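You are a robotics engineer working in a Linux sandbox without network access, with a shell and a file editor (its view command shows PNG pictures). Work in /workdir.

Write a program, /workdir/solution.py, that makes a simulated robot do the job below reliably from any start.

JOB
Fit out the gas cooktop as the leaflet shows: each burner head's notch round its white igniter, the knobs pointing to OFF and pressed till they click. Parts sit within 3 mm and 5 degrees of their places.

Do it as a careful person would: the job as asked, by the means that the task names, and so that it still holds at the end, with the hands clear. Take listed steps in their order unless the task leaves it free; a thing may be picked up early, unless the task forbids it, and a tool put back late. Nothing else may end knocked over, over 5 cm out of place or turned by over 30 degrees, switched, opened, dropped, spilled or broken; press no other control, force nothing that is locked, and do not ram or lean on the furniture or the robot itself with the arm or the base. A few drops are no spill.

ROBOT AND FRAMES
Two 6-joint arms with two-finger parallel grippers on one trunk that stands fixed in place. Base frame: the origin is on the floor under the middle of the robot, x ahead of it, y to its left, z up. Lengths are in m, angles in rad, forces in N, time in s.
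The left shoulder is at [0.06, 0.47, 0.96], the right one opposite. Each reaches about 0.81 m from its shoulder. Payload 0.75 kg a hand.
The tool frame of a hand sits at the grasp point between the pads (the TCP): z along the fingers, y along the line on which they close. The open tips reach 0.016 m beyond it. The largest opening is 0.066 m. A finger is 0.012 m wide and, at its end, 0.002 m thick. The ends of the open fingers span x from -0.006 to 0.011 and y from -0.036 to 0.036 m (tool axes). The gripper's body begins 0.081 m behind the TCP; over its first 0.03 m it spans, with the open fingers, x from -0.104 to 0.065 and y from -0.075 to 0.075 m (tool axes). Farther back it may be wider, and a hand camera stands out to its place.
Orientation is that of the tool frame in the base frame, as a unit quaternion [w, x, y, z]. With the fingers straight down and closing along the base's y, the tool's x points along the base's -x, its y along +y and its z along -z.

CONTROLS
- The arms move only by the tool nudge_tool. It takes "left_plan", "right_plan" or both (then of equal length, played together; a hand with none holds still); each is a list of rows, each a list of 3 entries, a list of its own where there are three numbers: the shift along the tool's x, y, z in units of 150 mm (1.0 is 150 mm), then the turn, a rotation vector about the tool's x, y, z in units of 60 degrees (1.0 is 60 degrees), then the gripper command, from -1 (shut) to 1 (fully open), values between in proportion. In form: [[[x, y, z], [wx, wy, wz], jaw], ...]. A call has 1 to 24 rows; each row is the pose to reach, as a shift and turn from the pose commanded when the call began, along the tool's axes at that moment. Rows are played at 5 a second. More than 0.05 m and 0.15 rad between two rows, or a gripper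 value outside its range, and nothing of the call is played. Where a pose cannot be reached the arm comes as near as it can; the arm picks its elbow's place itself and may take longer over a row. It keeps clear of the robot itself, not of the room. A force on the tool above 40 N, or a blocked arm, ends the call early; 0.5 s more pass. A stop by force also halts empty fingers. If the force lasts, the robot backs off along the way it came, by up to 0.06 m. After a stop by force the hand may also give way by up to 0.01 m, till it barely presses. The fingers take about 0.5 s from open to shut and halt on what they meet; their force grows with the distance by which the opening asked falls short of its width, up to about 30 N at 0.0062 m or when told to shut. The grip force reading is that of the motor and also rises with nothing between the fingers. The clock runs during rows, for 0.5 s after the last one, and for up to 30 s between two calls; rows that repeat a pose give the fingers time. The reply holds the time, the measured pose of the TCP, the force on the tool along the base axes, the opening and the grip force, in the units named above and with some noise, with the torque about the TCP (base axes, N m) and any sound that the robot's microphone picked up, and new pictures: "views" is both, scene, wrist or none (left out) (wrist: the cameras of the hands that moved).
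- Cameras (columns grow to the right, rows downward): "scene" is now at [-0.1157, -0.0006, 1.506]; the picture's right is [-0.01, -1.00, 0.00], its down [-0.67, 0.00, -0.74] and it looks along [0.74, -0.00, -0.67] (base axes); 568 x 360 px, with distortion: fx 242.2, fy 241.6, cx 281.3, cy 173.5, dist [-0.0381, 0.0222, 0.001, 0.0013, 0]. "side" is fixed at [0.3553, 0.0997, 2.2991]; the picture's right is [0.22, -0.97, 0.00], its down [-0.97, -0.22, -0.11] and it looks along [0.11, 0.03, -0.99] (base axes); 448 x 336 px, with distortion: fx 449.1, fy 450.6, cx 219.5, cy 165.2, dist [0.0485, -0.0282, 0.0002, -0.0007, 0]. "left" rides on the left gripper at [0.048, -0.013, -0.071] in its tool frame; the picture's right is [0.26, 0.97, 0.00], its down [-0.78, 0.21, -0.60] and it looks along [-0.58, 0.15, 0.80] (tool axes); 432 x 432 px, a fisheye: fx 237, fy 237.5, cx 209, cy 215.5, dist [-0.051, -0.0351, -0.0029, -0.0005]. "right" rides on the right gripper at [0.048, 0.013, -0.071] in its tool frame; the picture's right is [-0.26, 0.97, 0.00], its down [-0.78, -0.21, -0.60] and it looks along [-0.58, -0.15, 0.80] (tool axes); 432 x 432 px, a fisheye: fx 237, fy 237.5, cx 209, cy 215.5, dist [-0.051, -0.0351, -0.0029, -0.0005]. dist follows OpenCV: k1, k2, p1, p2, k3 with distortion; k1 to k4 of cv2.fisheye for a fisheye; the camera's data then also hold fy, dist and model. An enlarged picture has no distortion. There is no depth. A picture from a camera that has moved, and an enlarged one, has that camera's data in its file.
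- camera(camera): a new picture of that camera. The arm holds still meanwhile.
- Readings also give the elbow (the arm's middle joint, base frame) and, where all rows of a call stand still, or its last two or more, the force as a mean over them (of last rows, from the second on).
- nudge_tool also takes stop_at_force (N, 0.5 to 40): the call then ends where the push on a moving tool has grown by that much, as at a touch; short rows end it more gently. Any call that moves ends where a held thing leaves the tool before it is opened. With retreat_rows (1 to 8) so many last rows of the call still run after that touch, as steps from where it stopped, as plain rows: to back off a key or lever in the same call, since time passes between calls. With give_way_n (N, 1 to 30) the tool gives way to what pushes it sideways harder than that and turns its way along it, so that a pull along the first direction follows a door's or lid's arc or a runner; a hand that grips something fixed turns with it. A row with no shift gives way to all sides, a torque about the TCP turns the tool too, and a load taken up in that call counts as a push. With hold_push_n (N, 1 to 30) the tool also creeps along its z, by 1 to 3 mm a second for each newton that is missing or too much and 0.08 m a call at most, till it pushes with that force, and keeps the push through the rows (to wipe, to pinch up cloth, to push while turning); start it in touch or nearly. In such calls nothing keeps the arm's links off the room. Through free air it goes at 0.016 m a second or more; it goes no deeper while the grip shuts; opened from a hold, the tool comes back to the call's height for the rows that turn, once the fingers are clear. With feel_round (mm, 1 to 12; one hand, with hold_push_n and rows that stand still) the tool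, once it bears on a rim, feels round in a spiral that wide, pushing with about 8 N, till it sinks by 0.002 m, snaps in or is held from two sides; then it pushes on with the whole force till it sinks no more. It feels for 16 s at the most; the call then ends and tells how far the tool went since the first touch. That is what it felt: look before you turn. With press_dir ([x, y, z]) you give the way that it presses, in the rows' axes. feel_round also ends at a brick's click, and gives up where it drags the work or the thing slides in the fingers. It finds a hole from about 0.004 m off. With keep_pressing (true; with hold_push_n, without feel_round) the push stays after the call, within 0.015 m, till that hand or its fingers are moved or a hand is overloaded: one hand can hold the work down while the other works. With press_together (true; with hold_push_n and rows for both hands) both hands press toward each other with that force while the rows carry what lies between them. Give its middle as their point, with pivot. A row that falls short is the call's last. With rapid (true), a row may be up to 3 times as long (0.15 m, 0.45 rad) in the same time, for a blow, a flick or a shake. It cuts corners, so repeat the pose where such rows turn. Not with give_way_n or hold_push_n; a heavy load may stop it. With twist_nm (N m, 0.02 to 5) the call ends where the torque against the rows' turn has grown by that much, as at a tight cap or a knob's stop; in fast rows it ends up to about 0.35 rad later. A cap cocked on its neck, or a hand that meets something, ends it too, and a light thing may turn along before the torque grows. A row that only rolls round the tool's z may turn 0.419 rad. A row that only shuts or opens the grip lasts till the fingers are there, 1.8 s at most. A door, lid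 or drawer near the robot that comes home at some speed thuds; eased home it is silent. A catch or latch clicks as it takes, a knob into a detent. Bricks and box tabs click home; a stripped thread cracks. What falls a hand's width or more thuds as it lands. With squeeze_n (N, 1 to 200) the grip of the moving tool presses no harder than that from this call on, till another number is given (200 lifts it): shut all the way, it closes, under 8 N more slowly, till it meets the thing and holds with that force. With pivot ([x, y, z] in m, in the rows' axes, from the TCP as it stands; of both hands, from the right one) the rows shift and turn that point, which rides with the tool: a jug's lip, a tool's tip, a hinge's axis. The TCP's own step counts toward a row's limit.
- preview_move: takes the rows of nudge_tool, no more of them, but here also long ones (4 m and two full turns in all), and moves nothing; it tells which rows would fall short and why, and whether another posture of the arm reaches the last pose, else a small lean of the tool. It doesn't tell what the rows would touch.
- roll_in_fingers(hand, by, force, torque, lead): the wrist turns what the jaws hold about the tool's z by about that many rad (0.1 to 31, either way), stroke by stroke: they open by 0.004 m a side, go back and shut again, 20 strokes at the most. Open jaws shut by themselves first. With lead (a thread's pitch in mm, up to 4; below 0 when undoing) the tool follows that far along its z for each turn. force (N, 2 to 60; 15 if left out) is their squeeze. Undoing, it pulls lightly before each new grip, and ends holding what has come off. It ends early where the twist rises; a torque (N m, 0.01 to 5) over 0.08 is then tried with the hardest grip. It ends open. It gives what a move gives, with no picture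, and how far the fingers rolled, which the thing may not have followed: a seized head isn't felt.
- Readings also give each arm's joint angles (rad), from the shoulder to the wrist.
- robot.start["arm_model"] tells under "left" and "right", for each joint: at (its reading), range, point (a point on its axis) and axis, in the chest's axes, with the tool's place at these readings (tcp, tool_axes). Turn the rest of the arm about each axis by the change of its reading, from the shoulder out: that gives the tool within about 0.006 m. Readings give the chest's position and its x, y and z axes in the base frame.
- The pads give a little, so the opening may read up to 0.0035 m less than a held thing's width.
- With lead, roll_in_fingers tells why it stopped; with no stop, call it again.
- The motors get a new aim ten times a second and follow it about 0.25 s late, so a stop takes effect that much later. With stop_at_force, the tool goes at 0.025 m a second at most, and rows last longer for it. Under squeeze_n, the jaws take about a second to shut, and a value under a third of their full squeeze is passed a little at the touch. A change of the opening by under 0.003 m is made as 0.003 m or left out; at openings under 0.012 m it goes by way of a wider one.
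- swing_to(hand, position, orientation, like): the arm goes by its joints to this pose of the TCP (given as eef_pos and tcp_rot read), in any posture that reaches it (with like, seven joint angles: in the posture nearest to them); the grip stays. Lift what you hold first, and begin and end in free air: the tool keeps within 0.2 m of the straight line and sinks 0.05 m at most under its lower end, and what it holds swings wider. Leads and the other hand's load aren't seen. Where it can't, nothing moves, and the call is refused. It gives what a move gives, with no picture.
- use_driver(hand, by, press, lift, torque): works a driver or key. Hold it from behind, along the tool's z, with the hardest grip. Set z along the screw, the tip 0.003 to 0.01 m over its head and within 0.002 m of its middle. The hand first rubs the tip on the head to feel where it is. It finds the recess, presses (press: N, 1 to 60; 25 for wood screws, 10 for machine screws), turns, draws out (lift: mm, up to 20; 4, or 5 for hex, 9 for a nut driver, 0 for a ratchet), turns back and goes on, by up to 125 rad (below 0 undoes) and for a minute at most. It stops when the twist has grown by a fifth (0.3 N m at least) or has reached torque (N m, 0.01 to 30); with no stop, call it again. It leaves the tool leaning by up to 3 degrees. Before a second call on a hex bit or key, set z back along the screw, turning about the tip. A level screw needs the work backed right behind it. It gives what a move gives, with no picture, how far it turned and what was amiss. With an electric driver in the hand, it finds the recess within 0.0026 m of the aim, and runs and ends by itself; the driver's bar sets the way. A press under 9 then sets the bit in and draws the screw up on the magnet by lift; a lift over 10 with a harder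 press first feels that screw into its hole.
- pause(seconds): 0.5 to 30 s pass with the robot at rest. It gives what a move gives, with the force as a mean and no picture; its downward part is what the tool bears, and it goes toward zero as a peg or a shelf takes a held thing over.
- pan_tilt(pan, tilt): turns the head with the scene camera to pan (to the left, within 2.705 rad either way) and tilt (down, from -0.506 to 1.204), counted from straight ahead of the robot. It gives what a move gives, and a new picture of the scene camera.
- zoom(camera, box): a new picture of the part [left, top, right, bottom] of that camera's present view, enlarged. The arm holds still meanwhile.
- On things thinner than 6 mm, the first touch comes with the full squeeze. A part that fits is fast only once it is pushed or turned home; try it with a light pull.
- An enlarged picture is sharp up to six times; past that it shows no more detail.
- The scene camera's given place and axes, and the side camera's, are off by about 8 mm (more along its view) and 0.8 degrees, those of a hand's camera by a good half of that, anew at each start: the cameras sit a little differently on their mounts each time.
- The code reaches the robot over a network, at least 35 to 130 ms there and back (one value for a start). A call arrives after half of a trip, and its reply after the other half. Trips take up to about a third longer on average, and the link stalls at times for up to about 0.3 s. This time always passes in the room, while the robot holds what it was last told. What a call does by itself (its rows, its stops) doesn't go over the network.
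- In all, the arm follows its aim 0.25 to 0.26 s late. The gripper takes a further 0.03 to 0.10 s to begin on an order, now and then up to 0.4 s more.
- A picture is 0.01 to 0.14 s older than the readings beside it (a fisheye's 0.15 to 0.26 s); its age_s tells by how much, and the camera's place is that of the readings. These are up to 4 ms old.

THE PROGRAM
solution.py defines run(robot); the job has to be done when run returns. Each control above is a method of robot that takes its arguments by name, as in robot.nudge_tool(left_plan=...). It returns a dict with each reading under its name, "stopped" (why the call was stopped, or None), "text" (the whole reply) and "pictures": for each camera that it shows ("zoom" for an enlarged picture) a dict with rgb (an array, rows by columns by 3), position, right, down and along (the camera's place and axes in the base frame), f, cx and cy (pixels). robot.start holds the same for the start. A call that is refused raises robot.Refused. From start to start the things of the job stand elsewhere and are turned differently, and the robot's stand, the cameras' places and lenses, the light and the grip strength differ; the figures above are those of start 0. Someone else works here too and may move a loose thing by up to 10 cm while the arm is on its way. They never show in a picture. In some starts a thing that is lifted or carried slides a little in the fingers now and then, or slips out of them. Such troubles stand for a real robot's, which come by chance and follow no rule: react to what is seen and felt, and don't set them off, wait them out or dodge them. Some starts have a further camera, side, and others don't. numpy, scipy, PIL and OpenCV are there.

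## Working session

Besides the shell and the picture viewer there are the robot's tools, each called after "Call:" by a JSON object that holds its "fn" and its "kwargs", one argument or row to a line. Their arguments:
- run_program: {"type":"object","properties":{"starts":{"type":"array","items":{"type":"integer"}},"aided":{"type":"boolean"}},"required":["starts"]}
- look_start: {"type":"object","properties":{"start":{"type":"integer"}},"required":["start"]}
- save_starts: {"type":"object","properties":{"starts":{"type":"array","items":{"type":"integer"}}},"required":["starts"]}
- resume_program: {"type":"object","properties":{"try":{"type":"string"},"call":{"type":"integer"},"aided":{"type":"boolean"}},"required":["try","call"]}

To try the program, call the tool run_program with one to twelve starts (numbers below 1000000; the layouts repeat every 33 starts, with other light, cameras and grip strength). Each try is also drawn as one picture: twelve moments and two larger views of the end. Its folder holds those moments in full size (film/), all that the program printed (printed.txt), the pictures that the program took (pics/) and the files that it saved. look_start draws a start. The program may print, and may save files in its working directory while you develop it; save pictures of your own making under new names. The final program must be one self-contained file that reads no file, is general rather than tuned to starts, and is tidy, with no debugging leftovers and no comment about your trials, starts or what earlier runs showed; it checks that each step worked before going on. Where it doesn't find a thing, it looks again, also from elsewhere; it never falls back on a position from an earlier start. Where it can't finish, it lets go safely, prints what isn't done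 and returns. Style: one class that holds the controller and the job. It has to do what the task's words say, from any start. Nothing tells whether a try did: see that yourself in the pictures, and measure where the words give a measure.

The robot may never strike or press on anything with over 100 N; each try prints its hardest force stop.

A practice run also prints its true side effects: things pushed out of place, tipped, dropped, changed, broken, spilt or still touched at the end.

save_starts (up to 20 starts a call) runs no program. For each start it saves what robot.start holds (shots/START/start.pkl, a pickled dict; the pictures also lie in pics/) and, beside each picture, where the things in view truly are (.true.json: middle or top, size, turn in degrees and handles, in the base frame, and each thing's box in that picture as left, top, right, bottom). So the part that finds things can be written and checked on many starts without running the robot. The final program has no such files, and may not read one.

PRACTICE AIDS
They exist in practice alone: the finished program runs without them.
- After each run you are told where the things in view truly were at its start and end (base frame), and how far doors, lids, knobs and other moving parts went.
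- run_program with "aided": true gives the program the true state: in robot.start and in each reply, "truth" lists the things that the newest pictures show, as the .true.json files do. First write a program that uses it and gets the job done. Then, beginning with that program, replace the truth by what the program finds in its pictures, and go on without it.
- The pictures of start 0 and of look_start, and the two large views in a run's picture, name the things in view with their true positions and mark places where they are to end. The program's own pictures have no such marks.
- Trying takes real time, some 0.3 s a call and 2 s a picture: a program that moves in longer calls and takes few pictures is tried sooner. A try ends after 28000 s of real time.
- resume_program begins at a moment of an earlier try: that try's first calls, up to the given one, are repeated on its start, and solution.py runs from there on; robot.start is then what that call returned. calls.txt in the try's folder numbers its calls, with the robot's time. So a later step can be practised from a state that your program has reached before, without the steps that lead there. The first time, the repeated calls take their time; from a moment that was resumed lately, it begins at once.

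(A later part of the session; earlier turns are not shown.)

```bash
cd /workdir; cat src/f_plan.py; cat src/b_vision.py
```

```text
    # ------------------------------------------------------------ planning

    def goal_poses(self, part):
        """The poses in which a part is in its place."""
        return self.hob @ part.place @ turn('z', np.arange(0, 6.28, part.shape.period or 15 * DEG))

    def rate(self, hand, shape, poses, maps, wanted=slice(None), seating=False):
        """Cost of each hold on a part at each of the poses; infinite where the arm falls short or would touch."""
        tools = poses[:, None] @ shape.holds[wanted]
        q = inverse(hand, np.array([tools, shift(z=shape.clear + 0.02) @ tools]))
        room = joint_room(q).min(0)
        strain = shoulder_strain(hand, tools, poses[:, None], shape.weight)
        usable = (room > 0) & (strain < MAX_STRAIN) & (tools[..., 1, 3] - HAND * tools[..., 1, 2] > -0.47)
        fingers, body = hand_points(shape.opening, shape.width)
        fingers = fingers[fingers[:, 2] < (0.01 if seating else 0.02)]
        at_fingers, at_body, to_spare = (self.clearance(heights, tools[usable], points)
                                         for heights, points in zip(maps, (fingers, body, fingers)))
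        cost = np.full(room.shape, np.inf)
        cost[usable] = (0.25 / (room[usable] + 0.06) + 0.6 * q[0][usable][:, 3] ** 2 + 0.05 * q[0][usable][:, 5] ** 2
                        + np.where((at_fingers > -0.0005) & (at_body > 0.008), 0, np.inf)
                        + 1.5 * (to_spare < -0.0005) + (at_body < 0.02) + 40 * np.maximum(strain[usable] - 0.9, 0))
        full = np.full((len(poses), len(shape.holds)), np.inf)
        full[:, wanted] = cost + shape.effort[wanted] / 2
        return full

    def maps_without(self, part, more=(), care=1.0):
        """Height maps with the margins that the fingers need, that the gripper's body needs and that is welcome."""
        return [self.height_map(care * margin, part, more=more) - 0.003 * (1 - care) for margin in (0.003, 0.01, 0.009)]

    def free_spots(self, part, heights, hands, briefly=True):
        """Poses in which a part can be put down, in groups that differ only in their turn; those that the hands
        reach best come first. Briefly, it may also lie on the cooktop's plate."""
        shape, plate = part.shape, self.hob[2, 3]
        spots = grid(np.arange(0.26, 0.85, 0.01), np.arange(-0.4, 0.8, 0.01))
        spots = spots[np.argsort(np.max([np.abs(distance_of(hand, spots) - 0.42) for hand in hands], 0))]
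        feet, groups = circle(0.7 * shape.radius / MM, 0, count=12)[:, :2], []
        footprint = grid(span(0.082, 0.0164), span(0.082, 0.0164), [0.0]) if shape is GRATE else shape.sole
        for spot in np.vstack([part.pose[:2, 3], spots]):
            if len(groups) == 30:
                break
            if any(norm(spot - group[0, :2, 3]) < 0.018 for group in groups):
                continue
            on_plate = (np.abs((inv(self.hob) @ np.r_[spot, 0, 1])[:2]) < [0.105, 0.2]).all()
            raised = on_plate and briefly and shape is not GRATE
            pose = flat(*spot, plate if raised else plate - PLATE * MM, yaw_of(part.pose))
            if raised or self.table.find_simplex(spot + feet).min() >= 0:
                poses = pose @ turn('z', np.arange(0, 360, 15) * DEG)
                poses = poses[self.clearance(heights, poses, footprint) > -0.001]
                groups += [poses] * (len(poses) > 0)
        return groups

    def way_out(self, part):
        """The shortest way by which a part gets out from under the plate's edge or a grate's bars."""
        ways = grid(span(0.06, 0.004), span(0.06, 0.004))
        heights = self.height_map(0.004, part, False)
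        covered = self.clearance(heights, shift(*ways.T) @ part.pose, part.shape.sole) < -0.03
        return ways[np.argmin(norm(ways, axis=1) + covered)]

    @staticmethod
    def cheapest(action, part, hand, shape, poses, costs):
        where, hold = np.unravel_index(np.argmin(costs), costs.shape)
        return Record(action=action, cost=costs[where, hold], part=part, hand=hand, index=hold, hold=shape.holds[hold],
                      target=poses[where])

    def plan(self, part, keep_free=(), care=1.0):
        """The cheapest next move toward a part's place: right there, or to where it can be taken anew. With solids
        whose room is to be kept free, it is only set aside."""
        shape, goals, maps = part.shape, self.goal_poses(part), self.maps_without(part, care=care)
        take = {hand: self.rate(hand, shape, part.pose[None], maps)[0] for hand in HANDS}
        give = {hand: 1.5 * self.rate(hand, shape, goals, maps, seating=True) for hand in HANDS}
        if self.held:
            points = np.vstack(hand_points(shape.opening))
            rightmost = apply(part.pose @ shape.holds, points)[..., 1].min(1)
            apart = rightmost - apply(self.tool('right'), points)[:, 1].max()
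            return self.cheapest(self.seat, part, 'left', shape, goals,
                                 take['left'] + give['left'] + np.where(apart > 0.008, 0, np.inf))
        moves = [self.cheapest(self.seat, part, hand, shape, goals, take[hand] + give[hand]) for hand in HANDS]
        askew = tilt_of(part.pose) > 6 * DEG
        if shape is GRATE:
            moves += self.grate_detours(part, take, give, maps)
        elif keep_free:
            onward = give['left'].min(0) if np.isfinite(give['left']).any() else shape.effort
            moves = moves[:1] + self.stopovers(part, take, {'left': onward}, self.maps_without(part, keep_free), False)
            moves[0].cost = np.inf
        elif askew or min(move.cost for move in moves) > min(give[hand].min() for hand in HANDS) + 6:
            for move in moves:
                move.cost += 20 * askew
            moves += self.stopovers(part, take, {hand: give[hand].min(0) for hand in HANDS}, maps)
        if shape.radius < 0.05 and all(np.isinf(costs).all() for costs in take.values()):
            moves += self.drags(part, maps)
        move = min(moves, key=lambda move: move.cost)
        return self.plan(part, care=0.3) if np.isinf(move.cost) and care == 1 and not keep_free else move

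    def stopovers(self, part, take, onward, maps, briefly=True):
        """Moves to free spots, given the cost of each hold where the part lies and at its place."""
        shape, moves = part.shape, []
        hands = {min(costs, key=lambda hand: costs[hand].min()) for costs in (take, onward)}
        for poses in self.free_spots(part, maps[2], hands, briefly):
            wanted = {hand: np.isfinite(np.minimum(take[hand], onward.get(hand, np.inf))) for hand in HANDS}
            there = {hand: self.rate(hand, shape, poses, maps, wanted[hand]) for hand in HANDS}
            rest = np.min([(there[hand] + onward[hand]).min(1) for hand in onward], 0)[:, None]
            costs = {hand: 0.6 * (take[hand] + there[hand]) + rest + 3 for hand in HANDS}
            moves += [self.cheapest(self.put_down, part, hand, shape, poses, costs[hand]) for hand in HANDS]
        return moves

    def drags(self, part, maps):
        """Moves that draw a small part into the open by a pinch off its middle."""
        shape, way = part.shape, self.way_out(part)
        holds = shift(-0.011 * shape.holds[:, 1, 1], 0.011 * shape.holds[:, 0, 1]) @ shape.holds
        handle = handle_shape([*zip(holds, shape.effort), *zip(turn('z', np.pi / 2) @ holds, shape.effort)],
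                              shape.width, shape.opening)
        poses = np.array([shift(*way, 0.002) @ part.pose, part.pose])
        return [self.cheapest(self.slide, part, hand, handle, poses, self.rate(hand, handle, poses, maps).sum(0)[None])
                for hand in HANDS if way.any()]

    def grate_detours(self, part, take, give, maps):
        """The right hand may pass a grate to the left one, and either may first slide it to where it can be lifted."""
        x, y, yaw = grid(np.arange(0.38, 0.53, 0.02), [-0.04, -0.02, 0.0, 0.02], np.arange(4) * np.pi / 2).T
        meetings = flat(x, y, self.hob[2, 3] + 0.055, yaw)
        toward_left = (meetings[:, None] @ GRATE.holds)[..., 1, 2]
        seating = np.where(toward_left < -0.69, give['left'].min(0), np.inf)
        answer = (self.rate('left', GRATE, meetings, maps) + seating).min(1)
        answer += 3 * (self.clearance(maps[0], meetings, GRATE.sole) < 0.045)
        answer += sum(2 * (self.table.find_simplex(np.c_[x - inside, y]) < 0) for inside in (0, 0.02, 0.04))
        offer = self.rate('right', GRATE, meetings, maps) + np.where(toward_left > 0.69, 20 + answer[:, None], np.inf)
        moves = [self.cheapest(self.pass_over, part, 'right', GRATE, meetings, take['right'] + offer)]
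        if part.pose[2, 3] < self.hob[2, 3] - 0.03:
            for hand, onward in zip(HANDS, (give['left'].min(0), offer.min(0))):
                length, angle = grid(np.arange(0, 0.16, 0.015), span(40, 10) * DEG).T
                way = np.outer(toward_shoulder(hand, part.pose[:3, 3]), length)
                poses, halfway = (shift(*way * share) @ part.pose @ turn('z', angle * share) for share in (1, 0.5))
                touching = np.minimum(*(self.clearance(maps[0], T, GRATE.sole) for T in (poses, halfway))) < -0.001
                rest = (self.rate(hand, GRATE, poses, maps) + onward).min(1)
                rest += 60 + 10 * length + 4 * angle ** 2 + 20 * touching
                costs = sum(self.rate(hand, FRAME_HANDLE, T, maps) for T in (poses, part.pose[None])) / 2
                moves.append(self.cheapest(self.slide, part, hand, FRAME_HANDLE, poses, costs + rest[:, None]))
        return moves

    def next_part(self):
        """The leaflet's first part that is not yet fitted; of a pair, the one whose place is nearer."""
        for pair in zip(self.parts[::2], self.parts[1::2]):
            left_over = [part for part in pair if not part.fitted]
            if left_over:
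                return min(left_over, key=lambda part: distance_of('left', (self.hob @ part.place)[:3, 3]))
        return None


# ---------------------------------------------------------------- shapes
# A solid is an upright tube or box. An edge sample is a point, a tangent and the way it shows: always, or only
# where it is the outline, of something black or of something glossy.

CREASE, BLACK, GLOSSY = 0, 1, 2


def tube(inner, outer, low, high, x=0.0, y=0.0):
    return np.r_[0, np.array([x, y, inner, outer, low, high]) * MM]


def box(half_x, half_y, low, high, x=0.0, y=0.0):
    return np.r_[1, np.array([x, y, half_x, half_y, low, high]) * MM]


def circle(radius, z, x=0.0, y=0.0, count=48, shows=CREASE):
    a = (np.arange(count) + 0.5) * 2 * np.pi / count
    points = np.c_[x + radius * np.cos(a), y + radius * np.sin(a), np.full(count, z)] * MM
    return np.c_[points, -np.sin(a), np.cos(a), np.zeros(count), np.full(count, shows)]


def line(start, end, count, shows=CREASE):
    start, end = np.array(start) * MM, np.array(end) * MM
    points = start + (end - start) * (np.arange(count)[:, None] + 0.5) / count
    return np.c_[points, np.tile(np.r_[(end - start) / norm(end - start), shows], (count, 1))]


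def black_edges(solid, count):
    """Rims of a black tube, or the long edges of a black box."""
    x, y, a, b, low, high = solid[1:] / MM
    if not solid[0]:
        return np.vstack([circle(r, z, x, y, count, shows=BLACK) for r in (a, b) if r for z in (low, high)])
    along, across = (np.array([a, 0, 0]), np.array([0, b, 0]))[::1 if a > b else -1]
    middles = [np.array([x, y, z]) + side * across for side in (-1, 1) for z in (low, high)]
    return np.vstack([line(m - along, m + along, count, BLACK) for m in middles])


def flanks(radius, low, high, x=0.0, y=0.0, count=24, shows=BLACK):
    """Upright lines all round a cylinder, of which a view keeps those on its outline."""
    feet = circle(radius, low, x, y, count)[:, :3] / MM
    return np.vstack([line(foot, foot + [0, 0, high - low], 4, shows) for foot in feet])


def first_hit(solids, origin, rays):
    """Multiple of each ray at which it first meets one of the solids."""
    rays = np.where(np.abs(rays) < 1e-9, 1e-9, rays)
    square = rays[:, 0] ** 2 + rays[:, 1] ** 2

    def slab(axis, low, high):
        a, b = (low - origin[axis]) / rays[:, axis], (high - origin[axis]) / rays[:, axis]
        return np.minimum(a, b), np.maximum(a, b)

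    def cylinder(x, y, radius):
        middle = ((x - origin[0]) * rays[:, 0] + (y - origin[1]) * rays[:, 1]) / square
        half = middle ** 2 - ((origin[0] - x) ** 2 + (origin[1] - y) ** 2 - radius ** 2) / square
        root = np.sqrt(np.maximum(half, 0))
        return np.where(half > 0, middle - root, np.inf), np.where(half > 0, middle + root, -np.inf)

    nearest = np.full(len(rays), np.inf)
    for is_box, x, y, a, b, low, high in solids:
        enter, leave = slab(2, low, high)
        for lo, hi in [slab(0, x - a, x + a), slab(1, y - b, y + b)] if is_box else [cylinder(x, y, b)]:
            enter, leave = np.maximum(enter, lo), np.minimum(leave, hi)
        if a and not is_box:
            lo, hi = cylinder(x, y, a)
            enter = np.where((enter > lo) & (enter < hi), hi, enter)
        nearest = np.where((enter < leave) & (enter > 0), np.minimum(nearest, enter), nearest)
    return nearest


# ---------------------------------------------------------------- pictures

SEEN = 0.42  # share of a part's edges that has to be found for it to count as there


def camera_pose(picture):
    u, _, v = np.linalg.svd(np.array([picture['right'], picture['down'], picture['along']]).T)
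    T = shift(*picture['position'])
    T[:3, :3] = u @ v
    return T


def make_view(picture, pose):
    rgb = np.asarray(picture['rgb'], np.float32)
    view = Record(pose=pose, focal=np.array([picture['f'], picture.get('fy', picture['f'])]),
                  centre=np.array([picture['cx'], picture['cy']]),
                  fisheye=list(picture['dist']) if picture.get('model') == 'fisheye' else None,
                  image=cv2.GaussianBlur(rgb, (0, 0), 0.6), valid=np.zeros(rgb.shape[:2], np.uint8))
    view.log = np.log(cv2.GaussianBlur(rgb, (0, 0), 0.9) + 25)
    view.blue = view.log[..., 2] - view.log[..., :2].mean(2)
    view.brass, view.grey = view.blue < -0.5, view.blue > -0.28
    view.valid[4:-4, 4:-4] = 1
    if view.fisheye:
        rows, columns = np.indices(view.valid.shape)
        view.valid[np.hypot(columns - view.centre[0], rows - view.centre[1]) > 0.92 * view.focal[0]] = 0
    return view


def project(view, points):
    X = (points - view.pose[:3, 3]) @ view.pose[:3, :3]
    if not view.fisheye:
        return X[..., :2] / np.maximum(X[..., 2:], 1e-3) * view.focal + view.centre
    radius = np.maximum(norm(X[..., :2], axis=-1, keepdims=True), 1e-9)
    angle = np.arctan2(radius, X[..., 2:])
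    bent = angle * np.polyval(np.r_[view.fisheye[::-1], 1], np.minimum(angle, 1.2) ** 2)
    return X[..., :2] / radius * bent * view.focal + view.centre


def sample(image, pixels):
    """Nearest pixels of an image; places outside it take its border."""
    columns = np.clip(pixels[..., 0] + 0.5, 0, image.shape[1] - 1).astype(np.int32)
    rows = np.clip(pixels[..., 1] + 0.5, 0, image.shape[0] - 1).astype(np.int32)
    return image[rows, columns]


def image_normals(view, points, tangents):
    pixels = project(view, points)
    along = project(view, points + 1e-4 * tangents) - pixels
    return pixels, along[:, ::-1] * [-1, 1] / np.maximum(norm(along, axis=1, keepdims=True), 1e-9)


def visible_edges(view, shape, T, others=(), edges=None):
    """Edge samples of a shape at pose T that the view can show, each with the sign of the brightness step
    along its normal (0 if unknown). Others are pairs of solids and pose that may stand in the way."""
    edges = shape.edges if edges is None else edges
    points, tangents = apply(T, edges[:, :3]), edges[:, 3:6] @ T[:3, :3].T
    pixels, normals = image_normals(view, points, tangents)
    keep = sample(view.valid, pixels) > 0
    edges, points, tangents, pixels, normals = (a[keep] for a in (edges, points, tangents, pixels, normals))
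    eye = view.pose[:3, 3]
    side = np.cross(points - eye, tangents)
    side /= np.maximum(norm(side, axis=1, keepdims=True), 1e-12)
    gain = ((project(view, points + 1e-4 * side) - pixels) * normals).sum(1, keepdims=True) / 1e-4
    side /= np.where(np.abs(gain) < 1e-6, 1e-6, gain)

    def hits(solids, pose, offsets):
        rays = np.vstack([points - eye + k * side for k in offsets]) @ pose[:3, :3]
        return first_hit(solids, (eye - pose[:3, 3]) @ pose[:3, :3], rays).reshape(len(offsets), -1)

    keep = hits(shape.solids, T, (-0.2, 0.2)).max(0) > 0.995
    for solids, pose in others:
        keep &= hits(solids, pose, (-2.0, 2.0)).min(0) > 0.985
    far_back, back, front, far_front = hits(shape.outlined, T, (-1.5, -0.1, 0.1, 1.5)) < 3
    keep &= (edges[:, 6] == CREASE) | ((back != front) & (back == far_back) & (front == far_front))
    return np.c_[edges[:, :6], np.where(edges[:, 6] == BLACK, np.where(back, 1, -1), 0)][keep]


def find_steps(view, pixels, normals, signs, reach):
    """Offset along each normal to the brightness or colour step nearby, and the trust in it."""
    offsets = np.arange(-reach - 1.5, reach + 1.51, 0.5)
    spots = (pixels[:, None] + normals[:, None] * offsets[:, None]).astype(np.float32)
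    values = cv2.remap(view.image, spots[..., 0], spots[..., 1], cv2.INTER_CUBIC, borderMode=cv2.BORDER_REPLICATE)
    slope = (values[:, 4:] - values[:, :-4]) / 2
    size = np.where(signs[:, None] * slope.sum(2) < 0, 0, norm(slope, axis=2) / np.sqrt(3))
    before, here, after = size[:, :-2], size[:, 1:-1], size[:, 2:]
    offsets = offsets[3:-3]
    peaks = np.where((here >= before) & (here > after), here, 0)
    best = np.arange(len(pixels)), np.argmax(np.sqrt(peaks) * np.exp(-0.6 * (offsets / reach) ** 2), axis=1)
    bulge = np.minimum(before[best] - 2 * here[best] + after[best], -1e-6)
    fine = 0.5 * np.clip(0.5 * (before[best] - after[best]) / bulge, -1, 1)
    return offsets[best[1]] + fine, np.clip(peaks[best] / 4 - 1, 0, 1)


def track(view, choose_edges, start, prior, spread, reaches=(6, 4, 3, 2, 2), axes=np.eye(3), blur=1e-5):
    """Pose at which a shape's edges lie on the picture's. Spread is the prior's uncertainty, along and about the
    axes (rows, in the shape's frame); blur is the share by which rounded rims may seem wider or narrower.
    Support is the share of edge samples found within a pixel."""
    T, swell, fit = start, 0.0, Record(pose=start, support=0.0, count=0, weight=np.zeros((6, 6)))
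    stiffness = np.diag(1 / np.square([*spread, blur]))
    stiffness[:6, :6] = np.kron(np.eye(2), axes).T @ stiffness[:6, :6] @ np.kron(np.eye(2), axes)
    steps = np.array([twist(1e-5 * e) for e in np.eye(6)] + [np.diag([1 + 1e-5, 1 + 1e-5, 1, 1])])
    for index, reach in enumerate(reaches):
        if index % 2 == 0:
            edges = choose_edges(T)
        if len(edges) < 8:
            return fit
        points = edges[:, :3] * [1 + swell, 1 + swell, 1]
        pixels, normals = image_normals(view, apply(T, points), edges[:, 3:6] @ T[:3, :3].T)
        offsets, trust = find_steps(view, pixels, normals, edges[:, 6], reach)
        J = ((project(view, apply(T @ steps, points)) - pixels) * normals).sum(2).T / 1e-5
        drift, change = np.r_[untwist(inv(prior) @ T), swell], np.zeros(7)
        for scale in np.array([0.6, 0.4, 0.25, 0.25]) * reach:
            w = trust / (1 + ((offsets - J @ change) / scale) ** 2) ** 2
            w *= 4 / max(1.0, w.sum() / 40)
            weight = J.T @ (J * w[:, None])
            change = np.linalg.solve(weight + stiffness, J.T @ (w * offsets) - stiffness @ drift)
        T, swell = T @ twist(change[:6]), swell + change[6]
        found = (np.abs(offsets - J @ change) < 1.0) * trust
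        fit = Record(pose=T, support=found.mean(), count=found.sum(), weight=weight[:6, :6])
    return fit


def sweep(view, edges, poses, half_width, enough=0.7):
    """Mean contrast across the edges, for each of many poses of their shape."""
    edges = edges[np.abs(edges[:, 5]) < 0.5]
    if len(edges) < 4:
        return np.zeros(len(poses))
    edges = edges[np.linspace(0, len(edges) - 1, min(len(edges), 90)).astype(int)]
    across = np.c_[edges[:, 4], -edges[:, 3], np.zeros(len(edges))] * half_width
    scores = []
    for chunk in np.array_split(poses, len(poses) // 2000 + 1):
        a, b = (project(view, apply(chunk, edges[:, :3] + k * across)) for k in (-1, 1))
        step = sample(view.log, b) - sample(view.log, a)
        contrast = np.where(edges[:, 6] == 0, norm(step, axis=2), step.sum(2) * edges[:, 6] / np.sqrt(3))
        scores.append((np.clip(contrast / enough, -1, 1) * sample(view.valid, a)).mean(1))
    return np.concatenate(scores)


def colour_share(view, shape, poses):
    """Share of a shape's face that does not show in a wrong colour, for each pose."""
    pixels = project(view, apply(poses, shape.face))
    return (sample(view.brass if shape.brass else view.grey, pixels) | (sample(view.valid, pixels) == 0)).mean(-1)


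def best_turn(view, shape, T):
    """T turned so that the shape's mark lies on the picture's."""
    if shape.mark is None:
        return T
    poses = T @ turn('z', np.arange(0, 360, 3) * DEG)
    mark = np.c_[shape.mark[:, :6], np.zeros(len(shape.mark))]
    return poses[np.argmax(sweep(view, mark, poses, 0.0015, 2.0))]
```

Call:
{"fn": "run_program", "kwargs": {
  "starts": [26,27,28,29]
}}

```text
start 26: the program ran to its end; ended at 689 s after 424 calls; force stops 0; side effects: none; picture: runs/048_start26/film.png
truly, at the start (base frame, m): gas cooktop middle [0.583, 0.265, 0.777], turned -91.0 degrees; drip ring middle [0.44, 0.772, 0.747], turned 180.0 degrees; large burner head middle [0.36, -0.012, 0.752], turned -175.0 degrees; large burner cap middle [0.381, 0.463, 0.747], turned 67.0 degrees; burner grate middle [0.688, 0.68, 0.765], turned -139.0 degrees; knob bezel middle [0.519, 0.587, 0.744], turned 122.0 degrees; drip ring middle [0.458, -0.171, 0.747], turned -114.0 degrees; small burner head middle [0.402, 0.591, 0.752], turned -2.0 degrees; small burner cap middle [0.367, 0.082, 0.747], turned -67.0 degrees; burner grate middle [0.679, -0.2, 0.765], turned -45.0 degrees; knob bezel middle [0.489, -0.026, 0.744], turned 168.0 degrees; control knob middle [0.387, 0.347, 0.752], turned 134.0 degrees; control knob middle [0.379, 0.258, 0.752], turned 17.0 degrees; leaflet middle [0.845, 0.212, 0.873], turned -91.0 degrees
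truly, at the end (base frame, m): gas cooktop middle [0.583, 0.265, 0.777], turned -91.0 degrees; drip ring middle [0.613, 0.382, 0.793], turned 144.0 degrees; large burner head middle [0.612, 0.383, 0.804], turned -91.0 degrees; large burner cap middle [0.612, 0.382, 0.817], turned -68.0 degrees; burner grate middle [0.612, 0.382, 0.811], turned 89.0 degrees; knob bezel middle [0.483, 0.311, 0.79], turned 96.0 degrees; drip ring middle [0.61, 0.146, 0.793], turned -45.0 degrees; small burner head middle [0.608, 0.147, 0.804], turned -91.0 degrees; small burner cap middle [0.608, 0.147, 0.817], turned 7.0 degrees; burner grate middle [0.609, 0.146, 0.811], turned 179.0 degrees; knob bezel middle [0.482, 0.223, 0.79], turned -91.0 degrees; control knob middle [0.483, 0.312, 0.807], turned -91.0 degrees; control knob middle [0.482, 0.222, 0.807], turned -91.0 degrees
Setback: stopped in row 11 (right hand): the held thing left the tool; the commanded pose is now the measured one
The cooktop is fitted out.

start 27: the program ran to its end; ended at 746 s after 485 calls; force stops 0; side effects: none; picture: runs/048_start27/film.png
truly, at the start (base frame, m): gas cooktop middle [0.592, 0.141, 0.777], turned -94.0 degrees; drip ring middle [0.425, 0.596, 0.747], turned -90.0 degrees; large burner head middle [0.361, -0.034, 0.752], turned 174.0 degrees; large burner cap middle [0.386, 0.286, 0.747], turned 0.0 degrees; burner grate middle [0.62, 0.505, 0.765], turned -8.0 degrees; knob bezel middle [0.479, 0.44, 0.744], turned 15.0 degrees; drip ring middle [0.459, -0.291, 0.747], turned -81.0 degrees; small burner head middle [0.379, 0.373, 0.752], turned -14.0 degrees; small burner cap middle [0.356, 0.051, 0.747], turned -81.0 degrees; burner grate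 middle [0.732, -0.267, 0.765], turned -56.0 degrees; knob bezel middle [0.506, -0.167, 0.744], turned 124.0 degrees; control knob middle [0.372, 0.197, 0.752], turned -117.0 degrees; control knob middle [0.35, 0.124, 0.752], turned -28.0 degrees
truly, at the end (base frame, m): gas cooktop middle [0.591, 0.145, 0.777], turned -94.0 degrees; drip ring middle [0.626, 0.26, 0.793], turned -78.0 degrees; large burner head middle [0.626, 0.26, 0.804], turned -94.0 degrees; large burner cap middle [0.625, 0.26, 0.817], turned -108.0 degrees; burner grate middle [0.625, 0.26, 0.811], turned -4.0 degrees; knob bezel middle [0.494, 0.196, 0.79], turned 42.0 degrees; drip ring middle [0.611, 0.026, 0.793], turned -140.0 degrees; small burner head middle [0.611, 0.026, 0.804], turned -94.0 degrees; small burner cap middle [0.61, 0.027, 0.817], turned -129.0 degrees; burner grate middle [0.61, 0.026, 0.811], turned 86.0 degrees; knob bezel middle [0.488, 0.107, 0.79], turned 46.0 degrees; control knob middle [0.494, 0.196, 0.807], turned -94.0 degrees; control knob middle [0.488, 0.106, 0.807], turned -93.0 degrees
The cooktop is fitted out.

start 28: the program ran to its end; ended at 694 s after 415 calls; force stops 0; side effects: none; picture: runs/048_start28/film.png
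truly, at the start (base frame, m): gas cooktop middle [0.49, 0.27, 0.777], turned 90.0 degrees; drip ring middle [0.311, 0.763, 0.747], turned 166.0 degrees; large burner head middle [0.258, 0.142, 0.752], turned 176.0 degrees; large burner cap middle [0.294, 0.376, 0.747], turned -92.0 degrees; burner grate middle [0.497, 0.623, 0.765], turned -94.0 degrees; knob bezel middle [0.315, 0.643, 0.744], turned -166.0 degrees; drip ring middle [0.364, -0.201, 0.747], turned 46.0 degrees; small burner head middle [0.252, 0.496, 0.752], turned 39.0 degrees; small burner cap middle [0.462, -0.031, 0.747], turned 48.0 degrees; burner grate middle [0.634, -0.085, 0.765], turned 95.0 degrees; knob bezel middle [0.266, 0.007, 0.744], turned -119.0 degrees; control knob middle [0.249, 0.303, 0.752], turned 161.0 degrees; control knob middle [0.272, 0.214, 0.752], turned -149.0 degrees
truly, at the end (base frame, m): gas cooktop middle [0.49, 0.27, 0.777], turned 90.0 degrees; drip ring middle [0.461, 0.386, 0.793], turned 121.0 degrees; large burner head middle [0.463, 0.151, 0.804], turned 90.0 degrees; large burner cap middle [0.463, 0.15, 0.817], turned 13.0 degrees; burner grate middle [0.46, 0.388, 0.811], turned -90.0 degrees; knob bezel middle [0.59, 0.315, 0.79], turned 15.0 degrees; drip ring middle [0.465, 0.153, 0.793], turned -29.0 degrees; small burner head middle [0.461, 0.388, 0.804], turned 91.0 degrees; small burner cap middle [0.46, 0.387, 0.817], turned -10.0 degrees; burner grate middle [0.462, 0.151, 0.811], turned -180.0 degrees; knob bezel middle [0.59, 0.225, 0.79], turned 31.0 degrees; control knob middle [0.59, 0.315, 0.807], turned 89.0 degrees; control knob middle [0.59, 0.225, 0.807], turned 89.0 degrees
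Setback: the grate does not show in the fingers
Setback: the knob is not where it was
The cooktop is fitted out.

start 29: the program ran to its end; ended at 773 s after 486 calls; force stops 0; side effects: none; picture: runs/048_start29/film.png
truly, at the start (base frame, m): gas cooktop middle [0.57, 0.16, 0.777], turned -90.0 degrees; drip ring middle [0.454, 0.59, 0.747], turned -20.0 degrees; large burner head middle [0.447, -0.145, 0.752], turned -15.0 degrees; large burner cap middle [0.378, 0.279, 0.747], turned -133.0 degrees; burner grate middle [0.677, 0.536, 0.765], turned -118.0 degrees; knob bezel middle [0.521, 0.44, 0.744], turned -3.0 degrees; drip ring middle [0.409, -0.329, 0.747], turned -128.0 degrees; small burner head middle [0.38, 0.394, 0.752], turned -25.0 degrees; small burner cap middle [0.386, -0.027, 0.747], turned -152.0 degrees; burner grate middle [0.618, -0.187, 0.765], turned 105.0 degrees; knob bezel middle [0.353, -0.159, 0.744], turned -93.0 degrees; control knob middle [0.357, 0.163, 0.752], turned 167.0 degrees; control knob middle [0.344, 0.096, 0.752], turned -5.0 degrees
truly, at the end (base frame, m): gas cooktop middle [0.544, 0.175, 0.777], turned -96.0 degrees; drip ring middle [0.586, 0.289, 0.793], turned -107.0 degrees; large burner head middle [0.585, 0.289, 0.804], turned -96.0 degrees; large burner cap middle [0.584, 0.289, 0.817], turned -5.0 degrees; burner grate middle [0.586, 0.289, 0.811], turned -96.0 degrees; knob bezel middle [0.45, 0.231, 0.79], turned -113.0 degrees; drip ring middle [0.561, 0.055, 0.793], turned -12.0 degrees; small burner head middle [0.559, 0.055, 0.804], turned -96.0 degrees; small burner cap middle [0.56, 0.055, 0.817], turned -173.0 degrees; burner grate middle [0.559, 0.056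, 0.811], turned -97.0 degrees; knob bezel middle [0.44, 0.141, 0.79], turned -146.0 degrees; control knob middle [0.45, 0.231, 0.807], turned -96.0 degrees; control knob middle [0.44, 0.141, 0.807], turned -95.0 degrees
Setback: the knob is not where it was
The cooktop is fitted out.
```

```bash
cd /workdir; ls runs/048_start28; cat runs/048_start28/printed.txt | head -20; ls dev
```

```text
calls.txt
film
film.png
pics
printed.txt
solution.py
Setback: the grate does not show in the fingers
Setback: the knob is not where it was
The cooktop is fitted out.
ba1.py
ba2.py
base0.py
build.py
c1.py
c2.py
c3.py
c4.py
cal.pkl
cal.py
ed.py
fing.pkl
fing.py
fr1.py
fr2.py
geo.py
geo2.py
geo3.py
geo4.py
geo5.py
guard.py
hb.py
i1.py
i2.py
i3.py
i4.py
kin1.py
kin2.py
lay2.py
lay3.py
ld.py
lg.sh
mkstate.py
mock0.py
mont.py
off.py
plan1.py
plan2.py
poses.pkl
r1.py
r2.py
r3.py
reach.py
ri.py
ri2.py
s1.py
slides.py
src_045
src_047
src_ctx10
src_ctx3
src_ctx5
src_ctx7
src_ctx8
src_ctx9
st1.py
t_a.py
t_b.py
t_c.py
t_collect.py
t_d.py
t_e.py
t_fr.py
t_harness.py
t_start.py
v1.py
v2.py
vis0.py
```

View /workdir/runs/048_start28/film.png

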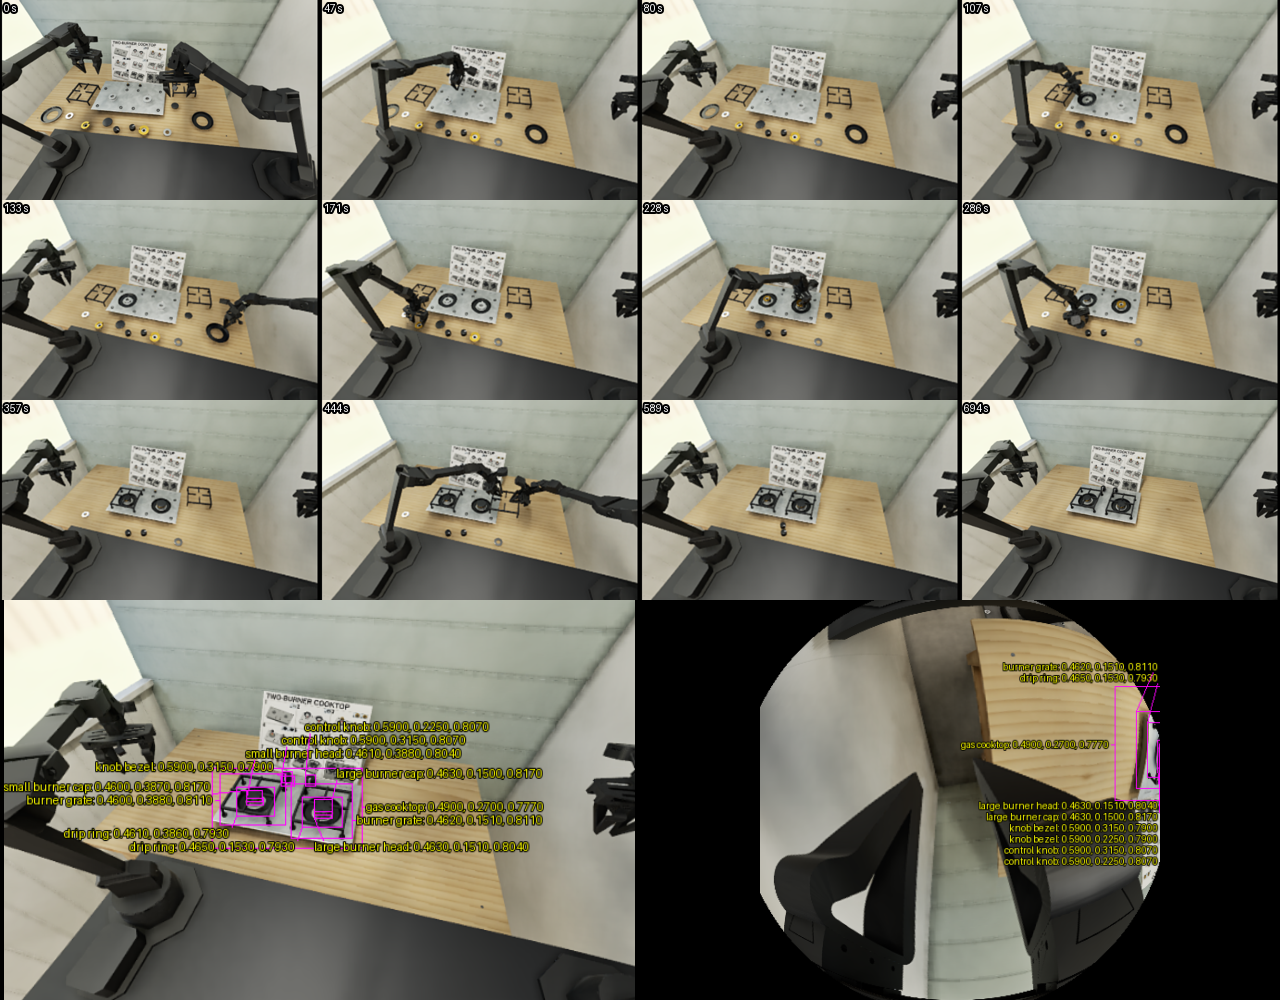

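```bash
cd /workdir; cat dev/t_harness.py | head -150; grep -h "END" runs/046*/log.txt | cut -c1-900
```

```text
import pickle, time, os, sys, traceback
np.set_printoptions(precision=1, suppress=True, linewidth=200)
LOG=open('log.txt','w',buffering=1)
def log(*a): print(*a,file=LOG)
SHAPES={s.name:s for s,_ in STEPS}
def fmt(v): return '[%s | %s]'%(' '.join('%.1f'%x for x in v[:3]*1e3),' '.join('%.1f'%x for x in v[3:]/DEG))
class Dev(CooktopFitter):
    n=0; npic=0; truth=None
    def call(s,control,**kw):
        r=CooktopFitter.call(s,control,**kw); s.n+=1
        if r.get('truth'):
            s.truth=r['truth']
            for t in s.truth:
                if t['name']=='gas cooktop': s.known={'hob':t}
        if r.get('stopped'): log(s.n,'STOP',r['stopped'])
        extra=[l for l in r.get('text','').split('\n') if l and 'joints allow' not in l and not l.startswith(('left_','right_','clock','chest','head pan','truth'))]
        if extra and control not in('camera','zoom','pan_tilt'): log(s.n,'TEXT',' / '.join(extra)[:300])
        return r
    def state(s):
        d=dict(vars(s)); d.pop('robot'); d.pop('troubles'); d['reading']={k:v for k,v in s.reading.items() if k!='pictures'}
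        d['parts']=[dict(vars(p),shape=p.shape.name) for p in s.parts]; d['held']=s.held and dict(vars(s.held),part=[i for i,p in enumerate(s.parts) if p is s.held.part][0])
        return d
    def restore(s,d):
        s.surveyed=False; vars(s).update(d); s.leaflet=d['leaflet'] if 'leaflet' in d else flat(*s.hob[:3,3],0); s.parts=[Record(**dict(p,shape=SHAPES[p['shape']])) for p in d['parts']]
        for p in s.parts: vars(p).setdefault('last',None)
        if not isinstance(s.table,Delaunay) and s.table is not None: s.table=Delaunay(grid(*s.table.T))
        s.held=d['held'] and Record(**dict(d['held'],part=s.parts[d['held']['part']]))
    def mark(s,name=''):
        pickle.dump(s.state(),open(f'state_{s.n}.pkl','wb')); log('=== MARK',s.n,name,'t',s.reading['clock'],'cpu',round(time.process_time()))
    def resume(s):
        if s.robot.start['clock']<1: return False
        import glob
        st=s.robot.start; key=lambda r: np.r_[r['left_eef_pos'],r['right_eef_pos'],r['left_joint angles'],r['right_joint angles'],r['clock']*1e-3]
        fs=sorted(glob.glob('/workdir/runs/*/state_*.pkl'),reverse=True); log('start',st['clock'],st['left_eef_pos'],len(fs),os.getcwd())
        ds=[pickle.load(open(f,'rb')) for f in fs]; e=[norm(key(d['reading'])-key(st)) for d in ds]; i=int(np.argmin(e))
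        s.restore(ds[i]); s.target=ds[i].get('target',{h:s.tool(h) for h in HANDS}); s.n=int(fs[i].split('_')[-1][:-4]); log('resumed',fs[i],e[i]); return True
    def hand_view(s,hand,picture=None,reading=None):
        if picture is None:
            picture=s.call('camera',camera=hand)['pictures'][hand]
            pickle.dump((hand,picture,s.state()),open(f'view_{s.n}.pkl','wb'))
        v=CooktopFitter.hand_view(s,hand,picture,reading); v.rgb=picture['rgb']; v.n=s.n; v.im=np.array(v.rgb,np.uint8).copy(); return v
    def draw(s,v,shape,T,col,E=None):
        E=visible_edges(v,shape,T) if E is None else E
        for u in project(v,apply(T,E[:,:3])): cv2.circle(v.im,(int(u[0]*16),int(u[1]*16)),9,col,-1,cv2.LINE_AA,4)
        cv2.imwrite(f'fit_{v.n:04d}.png',v.im[...,::-1])
    def locate_hob(s,v):
        H=s.hob; T=CooktopFitter.locate_hob(s,v); f=track(v,lambda T:s.hob_edges(v,T),T,T,[1e-4]*6,(2,)); log(s.n,' hob',fmt(untwist(inv(H)@T)),'sup %.2f %d'%(f.support,f.count)); s.draw(v,COOKTOP,T,(0,255,0),s.hob_edges(v,T)); return T
    def locate_part(s,v,part,expected,*a,**k):
        f=CooktopFitter.locate_part(s,v,part,expected,*a,**k); s.error=untwist(inv(expected)@f.pose); log(s.n,' part',part.shape.name,fmt(gap(f.pose,expected)),'sup %.2f %d'%(f.support,f.count)); s.draw(v,part.shape,f.pose,(255,0,255)); return f
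    def locate_held(s,v):
        g=s.held.grip; f=CooktopFitter.locate_held(s,v); log(s.n,' held',fmt(gap(inv(v.tool)@f.pose,g)),'sup %.2f %d'%(f.support,f.count),'tilt %.1f'%(tilt_of(f.pose)/DEG),'op',s.opening(s.held.hand)); s.draw(v,s.held.part.shape,f.pose,(255,0,255)); return f
    def miss(s,hand,T,points):
        e=CooktopFitter.miss(s,hand,T,points); log(s.n,'   miss',e[np.argmax(norm(e,axis=1))]*1e3,'F',s.reading[hand+'_wrist_force']); return e
    def scene_view(s):
        v=CooktopFitter.scene_view(s); pickle.dump((v,s.state()),open(f'scene_{s.n}.pkl','wb')); return v

    def rel(s,goal,tag=''):
        f=s.look_at_load(True); hand=s.held.hand
        log(s.n,'  >>',tag,'part vs goal',fmt(gap(s.tool(hand)@s.held.grip,s.hob@goal)),'cmd-read',fmt(gap(s.command[hand],s.read_pose(hand))),'F',s.reading[hand+'_wrist_force'])
    def zoomat(s,h,point,half,name):
        v=CooktopFitter.hand_view(s,h); u=project(v,point); box=[int(u[0]-half),int(u[1]-half),int(u[0]+half),int(u[1]+half)]
        r=s.call('zoom',camera=h,box=box); p=r['pictures']['zoom']; cv2.imwrite(name+'.png',np.array(p['rgb'])[...,::-1])
        base=camera_pose(s.call('camera',camera=h)['pictures'][h]); pose=v.pose@inv(base)@camera_pose(p)
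        pickle.dump((p,pose,s.state()),open(name+'.pkl','wb'))

    known={}
    def true_error(s,part):
        """Truth: the part against its place, in the cooktop's axes."""
        if not s.truth: return None
        hob=s.known.get('hob'); name=part.shape.name
        ts=[t for t in s.truth if name in t['name'] and not (name=='knob' and 'bezel' in t['name'])]
        if not ts or not hob: return None
        H=flat(*hob['centre'][:2],0.786,(hob['yaw']+90)*DEG); G=H@part.place
        t=min(ts,key=lambda t:norm(np.array(t['centre'])-G[:3,3])); e=(np.array(t['centre'])-G[:3,3]-[0,0,t['size'][2]/2])@H[:3,:3]
        dy=wrap((t['yaw']-hob['yaw'])*DEG,part.shape.period)/DEG if part.shape.period else 0
        return '(%.1f %.1f %.1f tilt %s yaw %.0f)'%(*(e*1e3),t['tilt'],dy)
    def carry_out(s,b):
        log('PLAN',[i for i,p in enumerate(s.parts) if p is b.part][0],b.part.shape.name,b.hand,'lean %.0f cost %.1f'%(np.arccos(-b.hold[2,2])/DEG,b.cost),b.action.__name__,b.part.pose[:3,3]*1e3,b.target[:3,3]*1e3); CooktopFitter.carry_out(s,b)
    def plan_tow(s,p):
        r=CooktopFitter.plan_tow(s,p); log('PLAN tow',r[0]*1e3,r[1]*1e3); return r
    def survey(s):
        H=s.hob; CooktopFitter.survey(s); log(s.n,'SURVEY',H is not None and fmt(gap(s.hob,H)),'missing',[p.shape.name for p in s.parts if p.pose is None])
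    def lift(s,m):
        CooktopFitter.lift(s,m); log(s.n,'LIFTED grip vs plan',fmt(gap(s.held.grip,inv(m.hold))))
    def inspect(s,hand,part,goal,*a):
        e=CooktopFitter.inspect(s,hand,part,goal,*a); log(s.n,'INSPECT',part.shape.name,'ok' if e else 'BAD',fmt(s.error),'TRUE',s.true_error(part)); return e
    def insert(s,goal,aside):
        e=CooktopFitter.insert(s,goal,aside); log(s.n,'INSERT',s.held.part.shape.name,e,fmt(untwist(inv(s.hob@goal)@s.load_pose())),'TRUE',s.true_error(s.held.part)); return e
    def lower(s,target,beyond):
        h=s.held.hand; a=gap(s.tool(h)@s.held.grip,target); r=CooktopFitter.lower(s,target,beyond)
        log(s.n,' lower',fmt(a),'->',fmt(gap(s.tool(h)@s.held.grip,target)),'F',r[h+'_wrist_force']); return r
    def play(s,hand,poses,*a,**k):
        r=CooktopFitter.play(s,hand,poses,*a,**k)
        if k.get('push'): log(s.n,'  push %.1f'%k['push'],fmt(gap(s.tool(hand),s.target[hand])),'F',r[hand+'_wrist_force'],r.get('heard'))
        return r
    def relax(s,h):
        a=s.tool(h); F=s.reading[h+'_wrist_force']; CooktopFitter.relax(s,h); log(s.n,' relax',F,'->',s.reading[h+'_wrist_force'],fmt(gap(s.tool(h),a)))

    def advance(s):
        r=CooktopFitter.advance(s); s.mark(); return r
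    skip=False
    def start_over(s):
        if s.skip: s.skip=False; return
        CooktopFitter.start_over(s); s.mark('over')
    def assign(s,fits,parts):
        CooktopFitter.assign(s,fits,parts)
        if s.hob_home is not None:
            for p in parts: log(s.n,'FOUND',p.shape.name,p.pose is not None and (p.pose[:3,3]*1e3,round(tilt_of(p.pose)/DEG)),[(round(f.score,2),*(f.pose[:3,3]*1e3).round().astype(int).tolist()) for f in sorted(fits,key=lambda f:-f.score) if f.shape is p.shape][:4],'TRUE',[(t['centre'],t['tilt']) for t in s.truth or [] if p.shape.name in t['name']])
NOTES=[]; _print=print
def print(*a,**k):
    if k: return _print(*a,**k)
    log('PRINT',*a); NOTES.append(' '.join(map(str,a)).replace('Setback: ','')[:60])
    if sys.exc_info()[0] is ValueError: traceback.print_exc(file=LOG)
END ['(-2.1 -0.9 0.0 tilt 0 yaw 0)', '(-1.7 0.5 0.0 tilt 0 yaw 0)', '(-1.1 -0.8 0.0 tilt 0 yaw 1)', '(0.3 0.7 0.0 tilt 0 yaw 1)', '(-2.3 -0.9 -0.0 tilt 0 yaw 0)', '(-0.5 0.6 -0.0 tilt 0 yaw 0)', '(-1.2 0.2 -0.5 tilt 0 yaw 0)', '(0.3 0.7 -0.5 tilt 0 yaw 0)', '(-0.5 -0.9 0.0 tilt 0 yaw 0)', '(-0.2 -1.1 0.0 tilt 0 yaw 0)', '(-0.5 -0.9 0.5 tilt 0 yaw 0)', '(-0.2 -1.1 0.5 tilt 0 yaw 0)']
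END ['(-1.0 -1.5 0.0 tilt 0 yaw 0)', '(2.0 0.5 0.0 tilt 0 yaw 0)', '(0.1 -0.5 0.0 tilt 0 yaw 0)', '(2.0 0.5 0.0 tilt 0 yaw 1)', '(0.1 -0.4 -0.0 tilt 0 yaw 0)', '(0.3 2.1 -0.0 tilt 0 yaw 0)', '(1.1 -0.5 -0.5 tilt 0 yaw 0)', '(3.0 0.4 -0.5 tilt 0 yaw 0)', '(0.5 -1.3 0.0 tilt 0 yaw 0)', '(1.0 -0.3 0.0 tilt 0 yaw 0)', '(-0.4 -0.2 0.5 tilt 0 yaw 0)', '(-0.0 -0.3 0.5 tilt 0 yaw 0)']
END ['(0.9 -0.9 0.0 tilt 0 yaw 0)', '(-2.9 1.8 0.0 tilt 0 yaw 0)', '(-0.1 0.0 0.0 tilt 0 yaw 0)', '(-1.9 0.8 0.0 tilt 0 yaw 0)', '(-0.4 -0.9 -0.0 tilt 0 yaw 0)', '(-1.8 0.5 -0.0 tilt 0 yaw 0)', '(-0.1 -1.0 -0.5 tilt 0 yaw 0)', '(-2.9 0.8 -0.5 tilt 0 yaw 0)', '(0.1 1.5 0.0 tilt 0 yaw 0)', '(-0.7 1.5 0.0 tilt 0 yaw 0)', '(0.1 0.5 0.5 tilt 0 yaw -1)', '(-0.7 1.5 0.5 tilt 0 yaw 1)']
END ['(-2.0 -0.0 0.0 tilt 0 yaw 0)', '(1.0 1.0 0.0 tilt 0 yaw 0)', '(0.0 -0.0 0.0 tilt 0 yaw 2)', '(2.0 1.0 0.0 tilt 0 yaw 2)', '(-0.6 1.3 -0.0 tilt 0 yaw 0)', '(1.0 1.8 -0.0 tilt 0 yaw 0)', '(0.0 -0.0 -0.5 tilt 0 yaw 0)', '(3.0 1.0 -0.5 tilt 0 yaw 0)', '(-0.2 -1.0 0.0 tilt 0 yaw 0)', '(0.8 -1.0 0.0 tilt 0 yaw 0)', '(-0.2 -0.0 0.5 tilt 0 yaw -1)', '(0.8 0.0 0.5 tilt 0 yaw 0)']
END ['(0.0 -1.5 0.0 tilt 0 yaw 0)', '(1.0 1.5 0.0 tilt 0 yaw 0)', '(1.1 0.5 0.0 tilt 0 yaw 0)', '(-0.0 0.5 0.0 tilt 0 yaw 1)', '(0.8 0.1 -0.0 tilt 0 yaw 0)', '(-0.4 1.7 -0.0 tilt 0 yaw 0)', '(2.1 0.5 -0.5 tilt 0 yaw 0)', '(1.0 0.5 -0.5 tilt 0 yaw 0)', '(0.6 0.7 0.0 tilt 0 yaw 0)', '(1.0 0.7 0.0 tilt 0 yaw 0)', '(0.6 0.7 0.5 tilt 0 yaw -2)', '(0.0 0.7 0.5 tilt 0 yaw 0)']
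END ['(-2.2 0.5 0.0 tilt 0 yaw 0)', '(-1.8 0.2 0.0 tilt 0 yaw 0)', '(-1.1 -0.4 0.0 tilt 0 yaw 0)', '(0.2 0.3 0.0 tilt 0 yaw 1)', '(-1.9 -1.0 -0.0 tilt 0 yaw 0)', '(-1.7 1.1 -0.0 tilt 0 yaw 0)', '(0.9 -0.3 -0.5 tilt 0 yaw 0)', '(1.2 0.4 -0.5 tilt 0 yaw 0)', '(-0.7 -0.2 0.0 tilt 0 yaw 0)', '(-1.0 -0.3 0.0 tilt 0 yaw 0)', '(-0.7 -0.2 0.5 tilt 0 yaw -1)', '(-1.0 -0.3 0.5 tilt 0 yaw 1)']
```

```bash
cd /workdir; ls runs/048_start28/pics | wc -l; ls runs/048_start28/pics | head -60; head -90 runs/048_start28/calls.txt | cut -c1-160
```

```text
230
000_left.json
000_left.png
000_right.json
000_right.png
000_scene.json
000_scene.png
000_side.json
000_side.png
003_scene.json
003_scene.png
004_zoom.json
004_zoom.png
005_zoom.json
005_zoom.png
006_zoom.json
006_zoom.png
007_zoom.json
007_zoom.png
010_left.json
010_left.png
012_left.json
012_left.png
015_left.json
015_left.png
017_left.json
017_left.png
020_left.json
020_left.png
027_right.json
027_right.png
029_right.json
029_right.png
032_right.json
032_right.png
034_right.json
034_right.png
037_right.json
037_right.png
043_left.json
043_left.png
045_left.json
045_left.png
050_left.json
050_left.png
053_left.json
053_left.png
055_left.json
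055_left.png
066_left.json
066_left.png
070_right.json
070_right.png
072_right.json
072_right.png
080_right.json
080_right.png
082_right.json
082_right.png
086_right.json
086_right.png
1 1.6 s swing_to
2 3.8 s swing_to
3 5.0 s pan_tilt
4 5.1 s zoom
5 5.3 s zoom
6 5.4 s zoom
7 5.6 s zoom
8 33.5 s nudge_tool
9 33.6 s camera
10 36.6 s nudge_tool
11 36.8 s camera
12 39.8 s nudge_tool
13 39.9 s camera
14 42.8 s nudge_tool
15 42.9 s camera
16 46.7 s nudge_tool
17 46.9 s camera
18 52.3 s nudge_tool
19 53.3 s nudge_tool
20 61.0 s nudge_tool
21 62.9 s nudge_tool
22 63.0 s camera
23 65.8 s nudge_tool
24 66.0 s camera
25 68.8 s nudge_tool
26 69.0 s camera
27 71.6 s nudge_tool
28 71.8 s camera
29 74.6 s nudge_tool
30 74.7 s camera
31 80.2 s nudge_tool
32 81.4 s nudge_tool
33 88.3 s nudge_tool
34 88.4 s camera
35 90.3 s nudge_tool
36 90.4 s camera
37 92.7 s nudge_tool
38 94.0 s nudge_tool
39 95.0 s nudge_tool
40 95.1 s camera
41 100.7 s nudge_tool
42 100.8 s camera
43 102.8 s nudge_tool
44 102.9 s camera
45 104.9 s nudge_tool
46 106.7 s nudge_tool
47 108.0 s nudge_tool
48 109.2 s nudge_tool
49 110.2 s nudge_tool
50 111.4 s nudge_tool
51 112.7 s nudge_tool
52 113.7 s nudge_tool
53 113.8 s camera
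54 118.7 s nudge_tool
55 122.0 s nudge_tool
56 122.1 s camera
57 124.0 s nudge_tool
58 124.1 s camera
59 126.4 s nudge_tool
60 128.6 s nudge_tool
61 130.8 s nudge_tool
62 132.1 s nudge_tool
63 133.1 s nudge_tool
64 133.3 s camera
65 137.8 s nudge_tool
66 137.9 s camera
67 139.9 s nudge_tool
68 141.7 s nudge_tool
69 141.8 s camera
70 143.8 s nudge_tool
71 145.7 s nudge_tool
72 147.5 s nudge_tool
73 149.3 s nudge_tool
74 150.6 s nudge_tool
75 151.8 s nudge_tool
76 152.8 s nudge_tool
77 154.0 s nudge_tool
78 155.3 s nudge_tool
79 156.3 s nudge_tool
80 156.4 s camera
81 162.2 s nudge_tool
82 164.2 s nudge_tool
83 167.6 s nudge_tool
84 167.7 s camera
85 169.7 s nudge_tool
86 171.5 s nudge_tool
87 173.3 s nudge_tool
88 173.5 s camera
89 175.6 s nudge_tool
90 177.6 s nudge_tool
```

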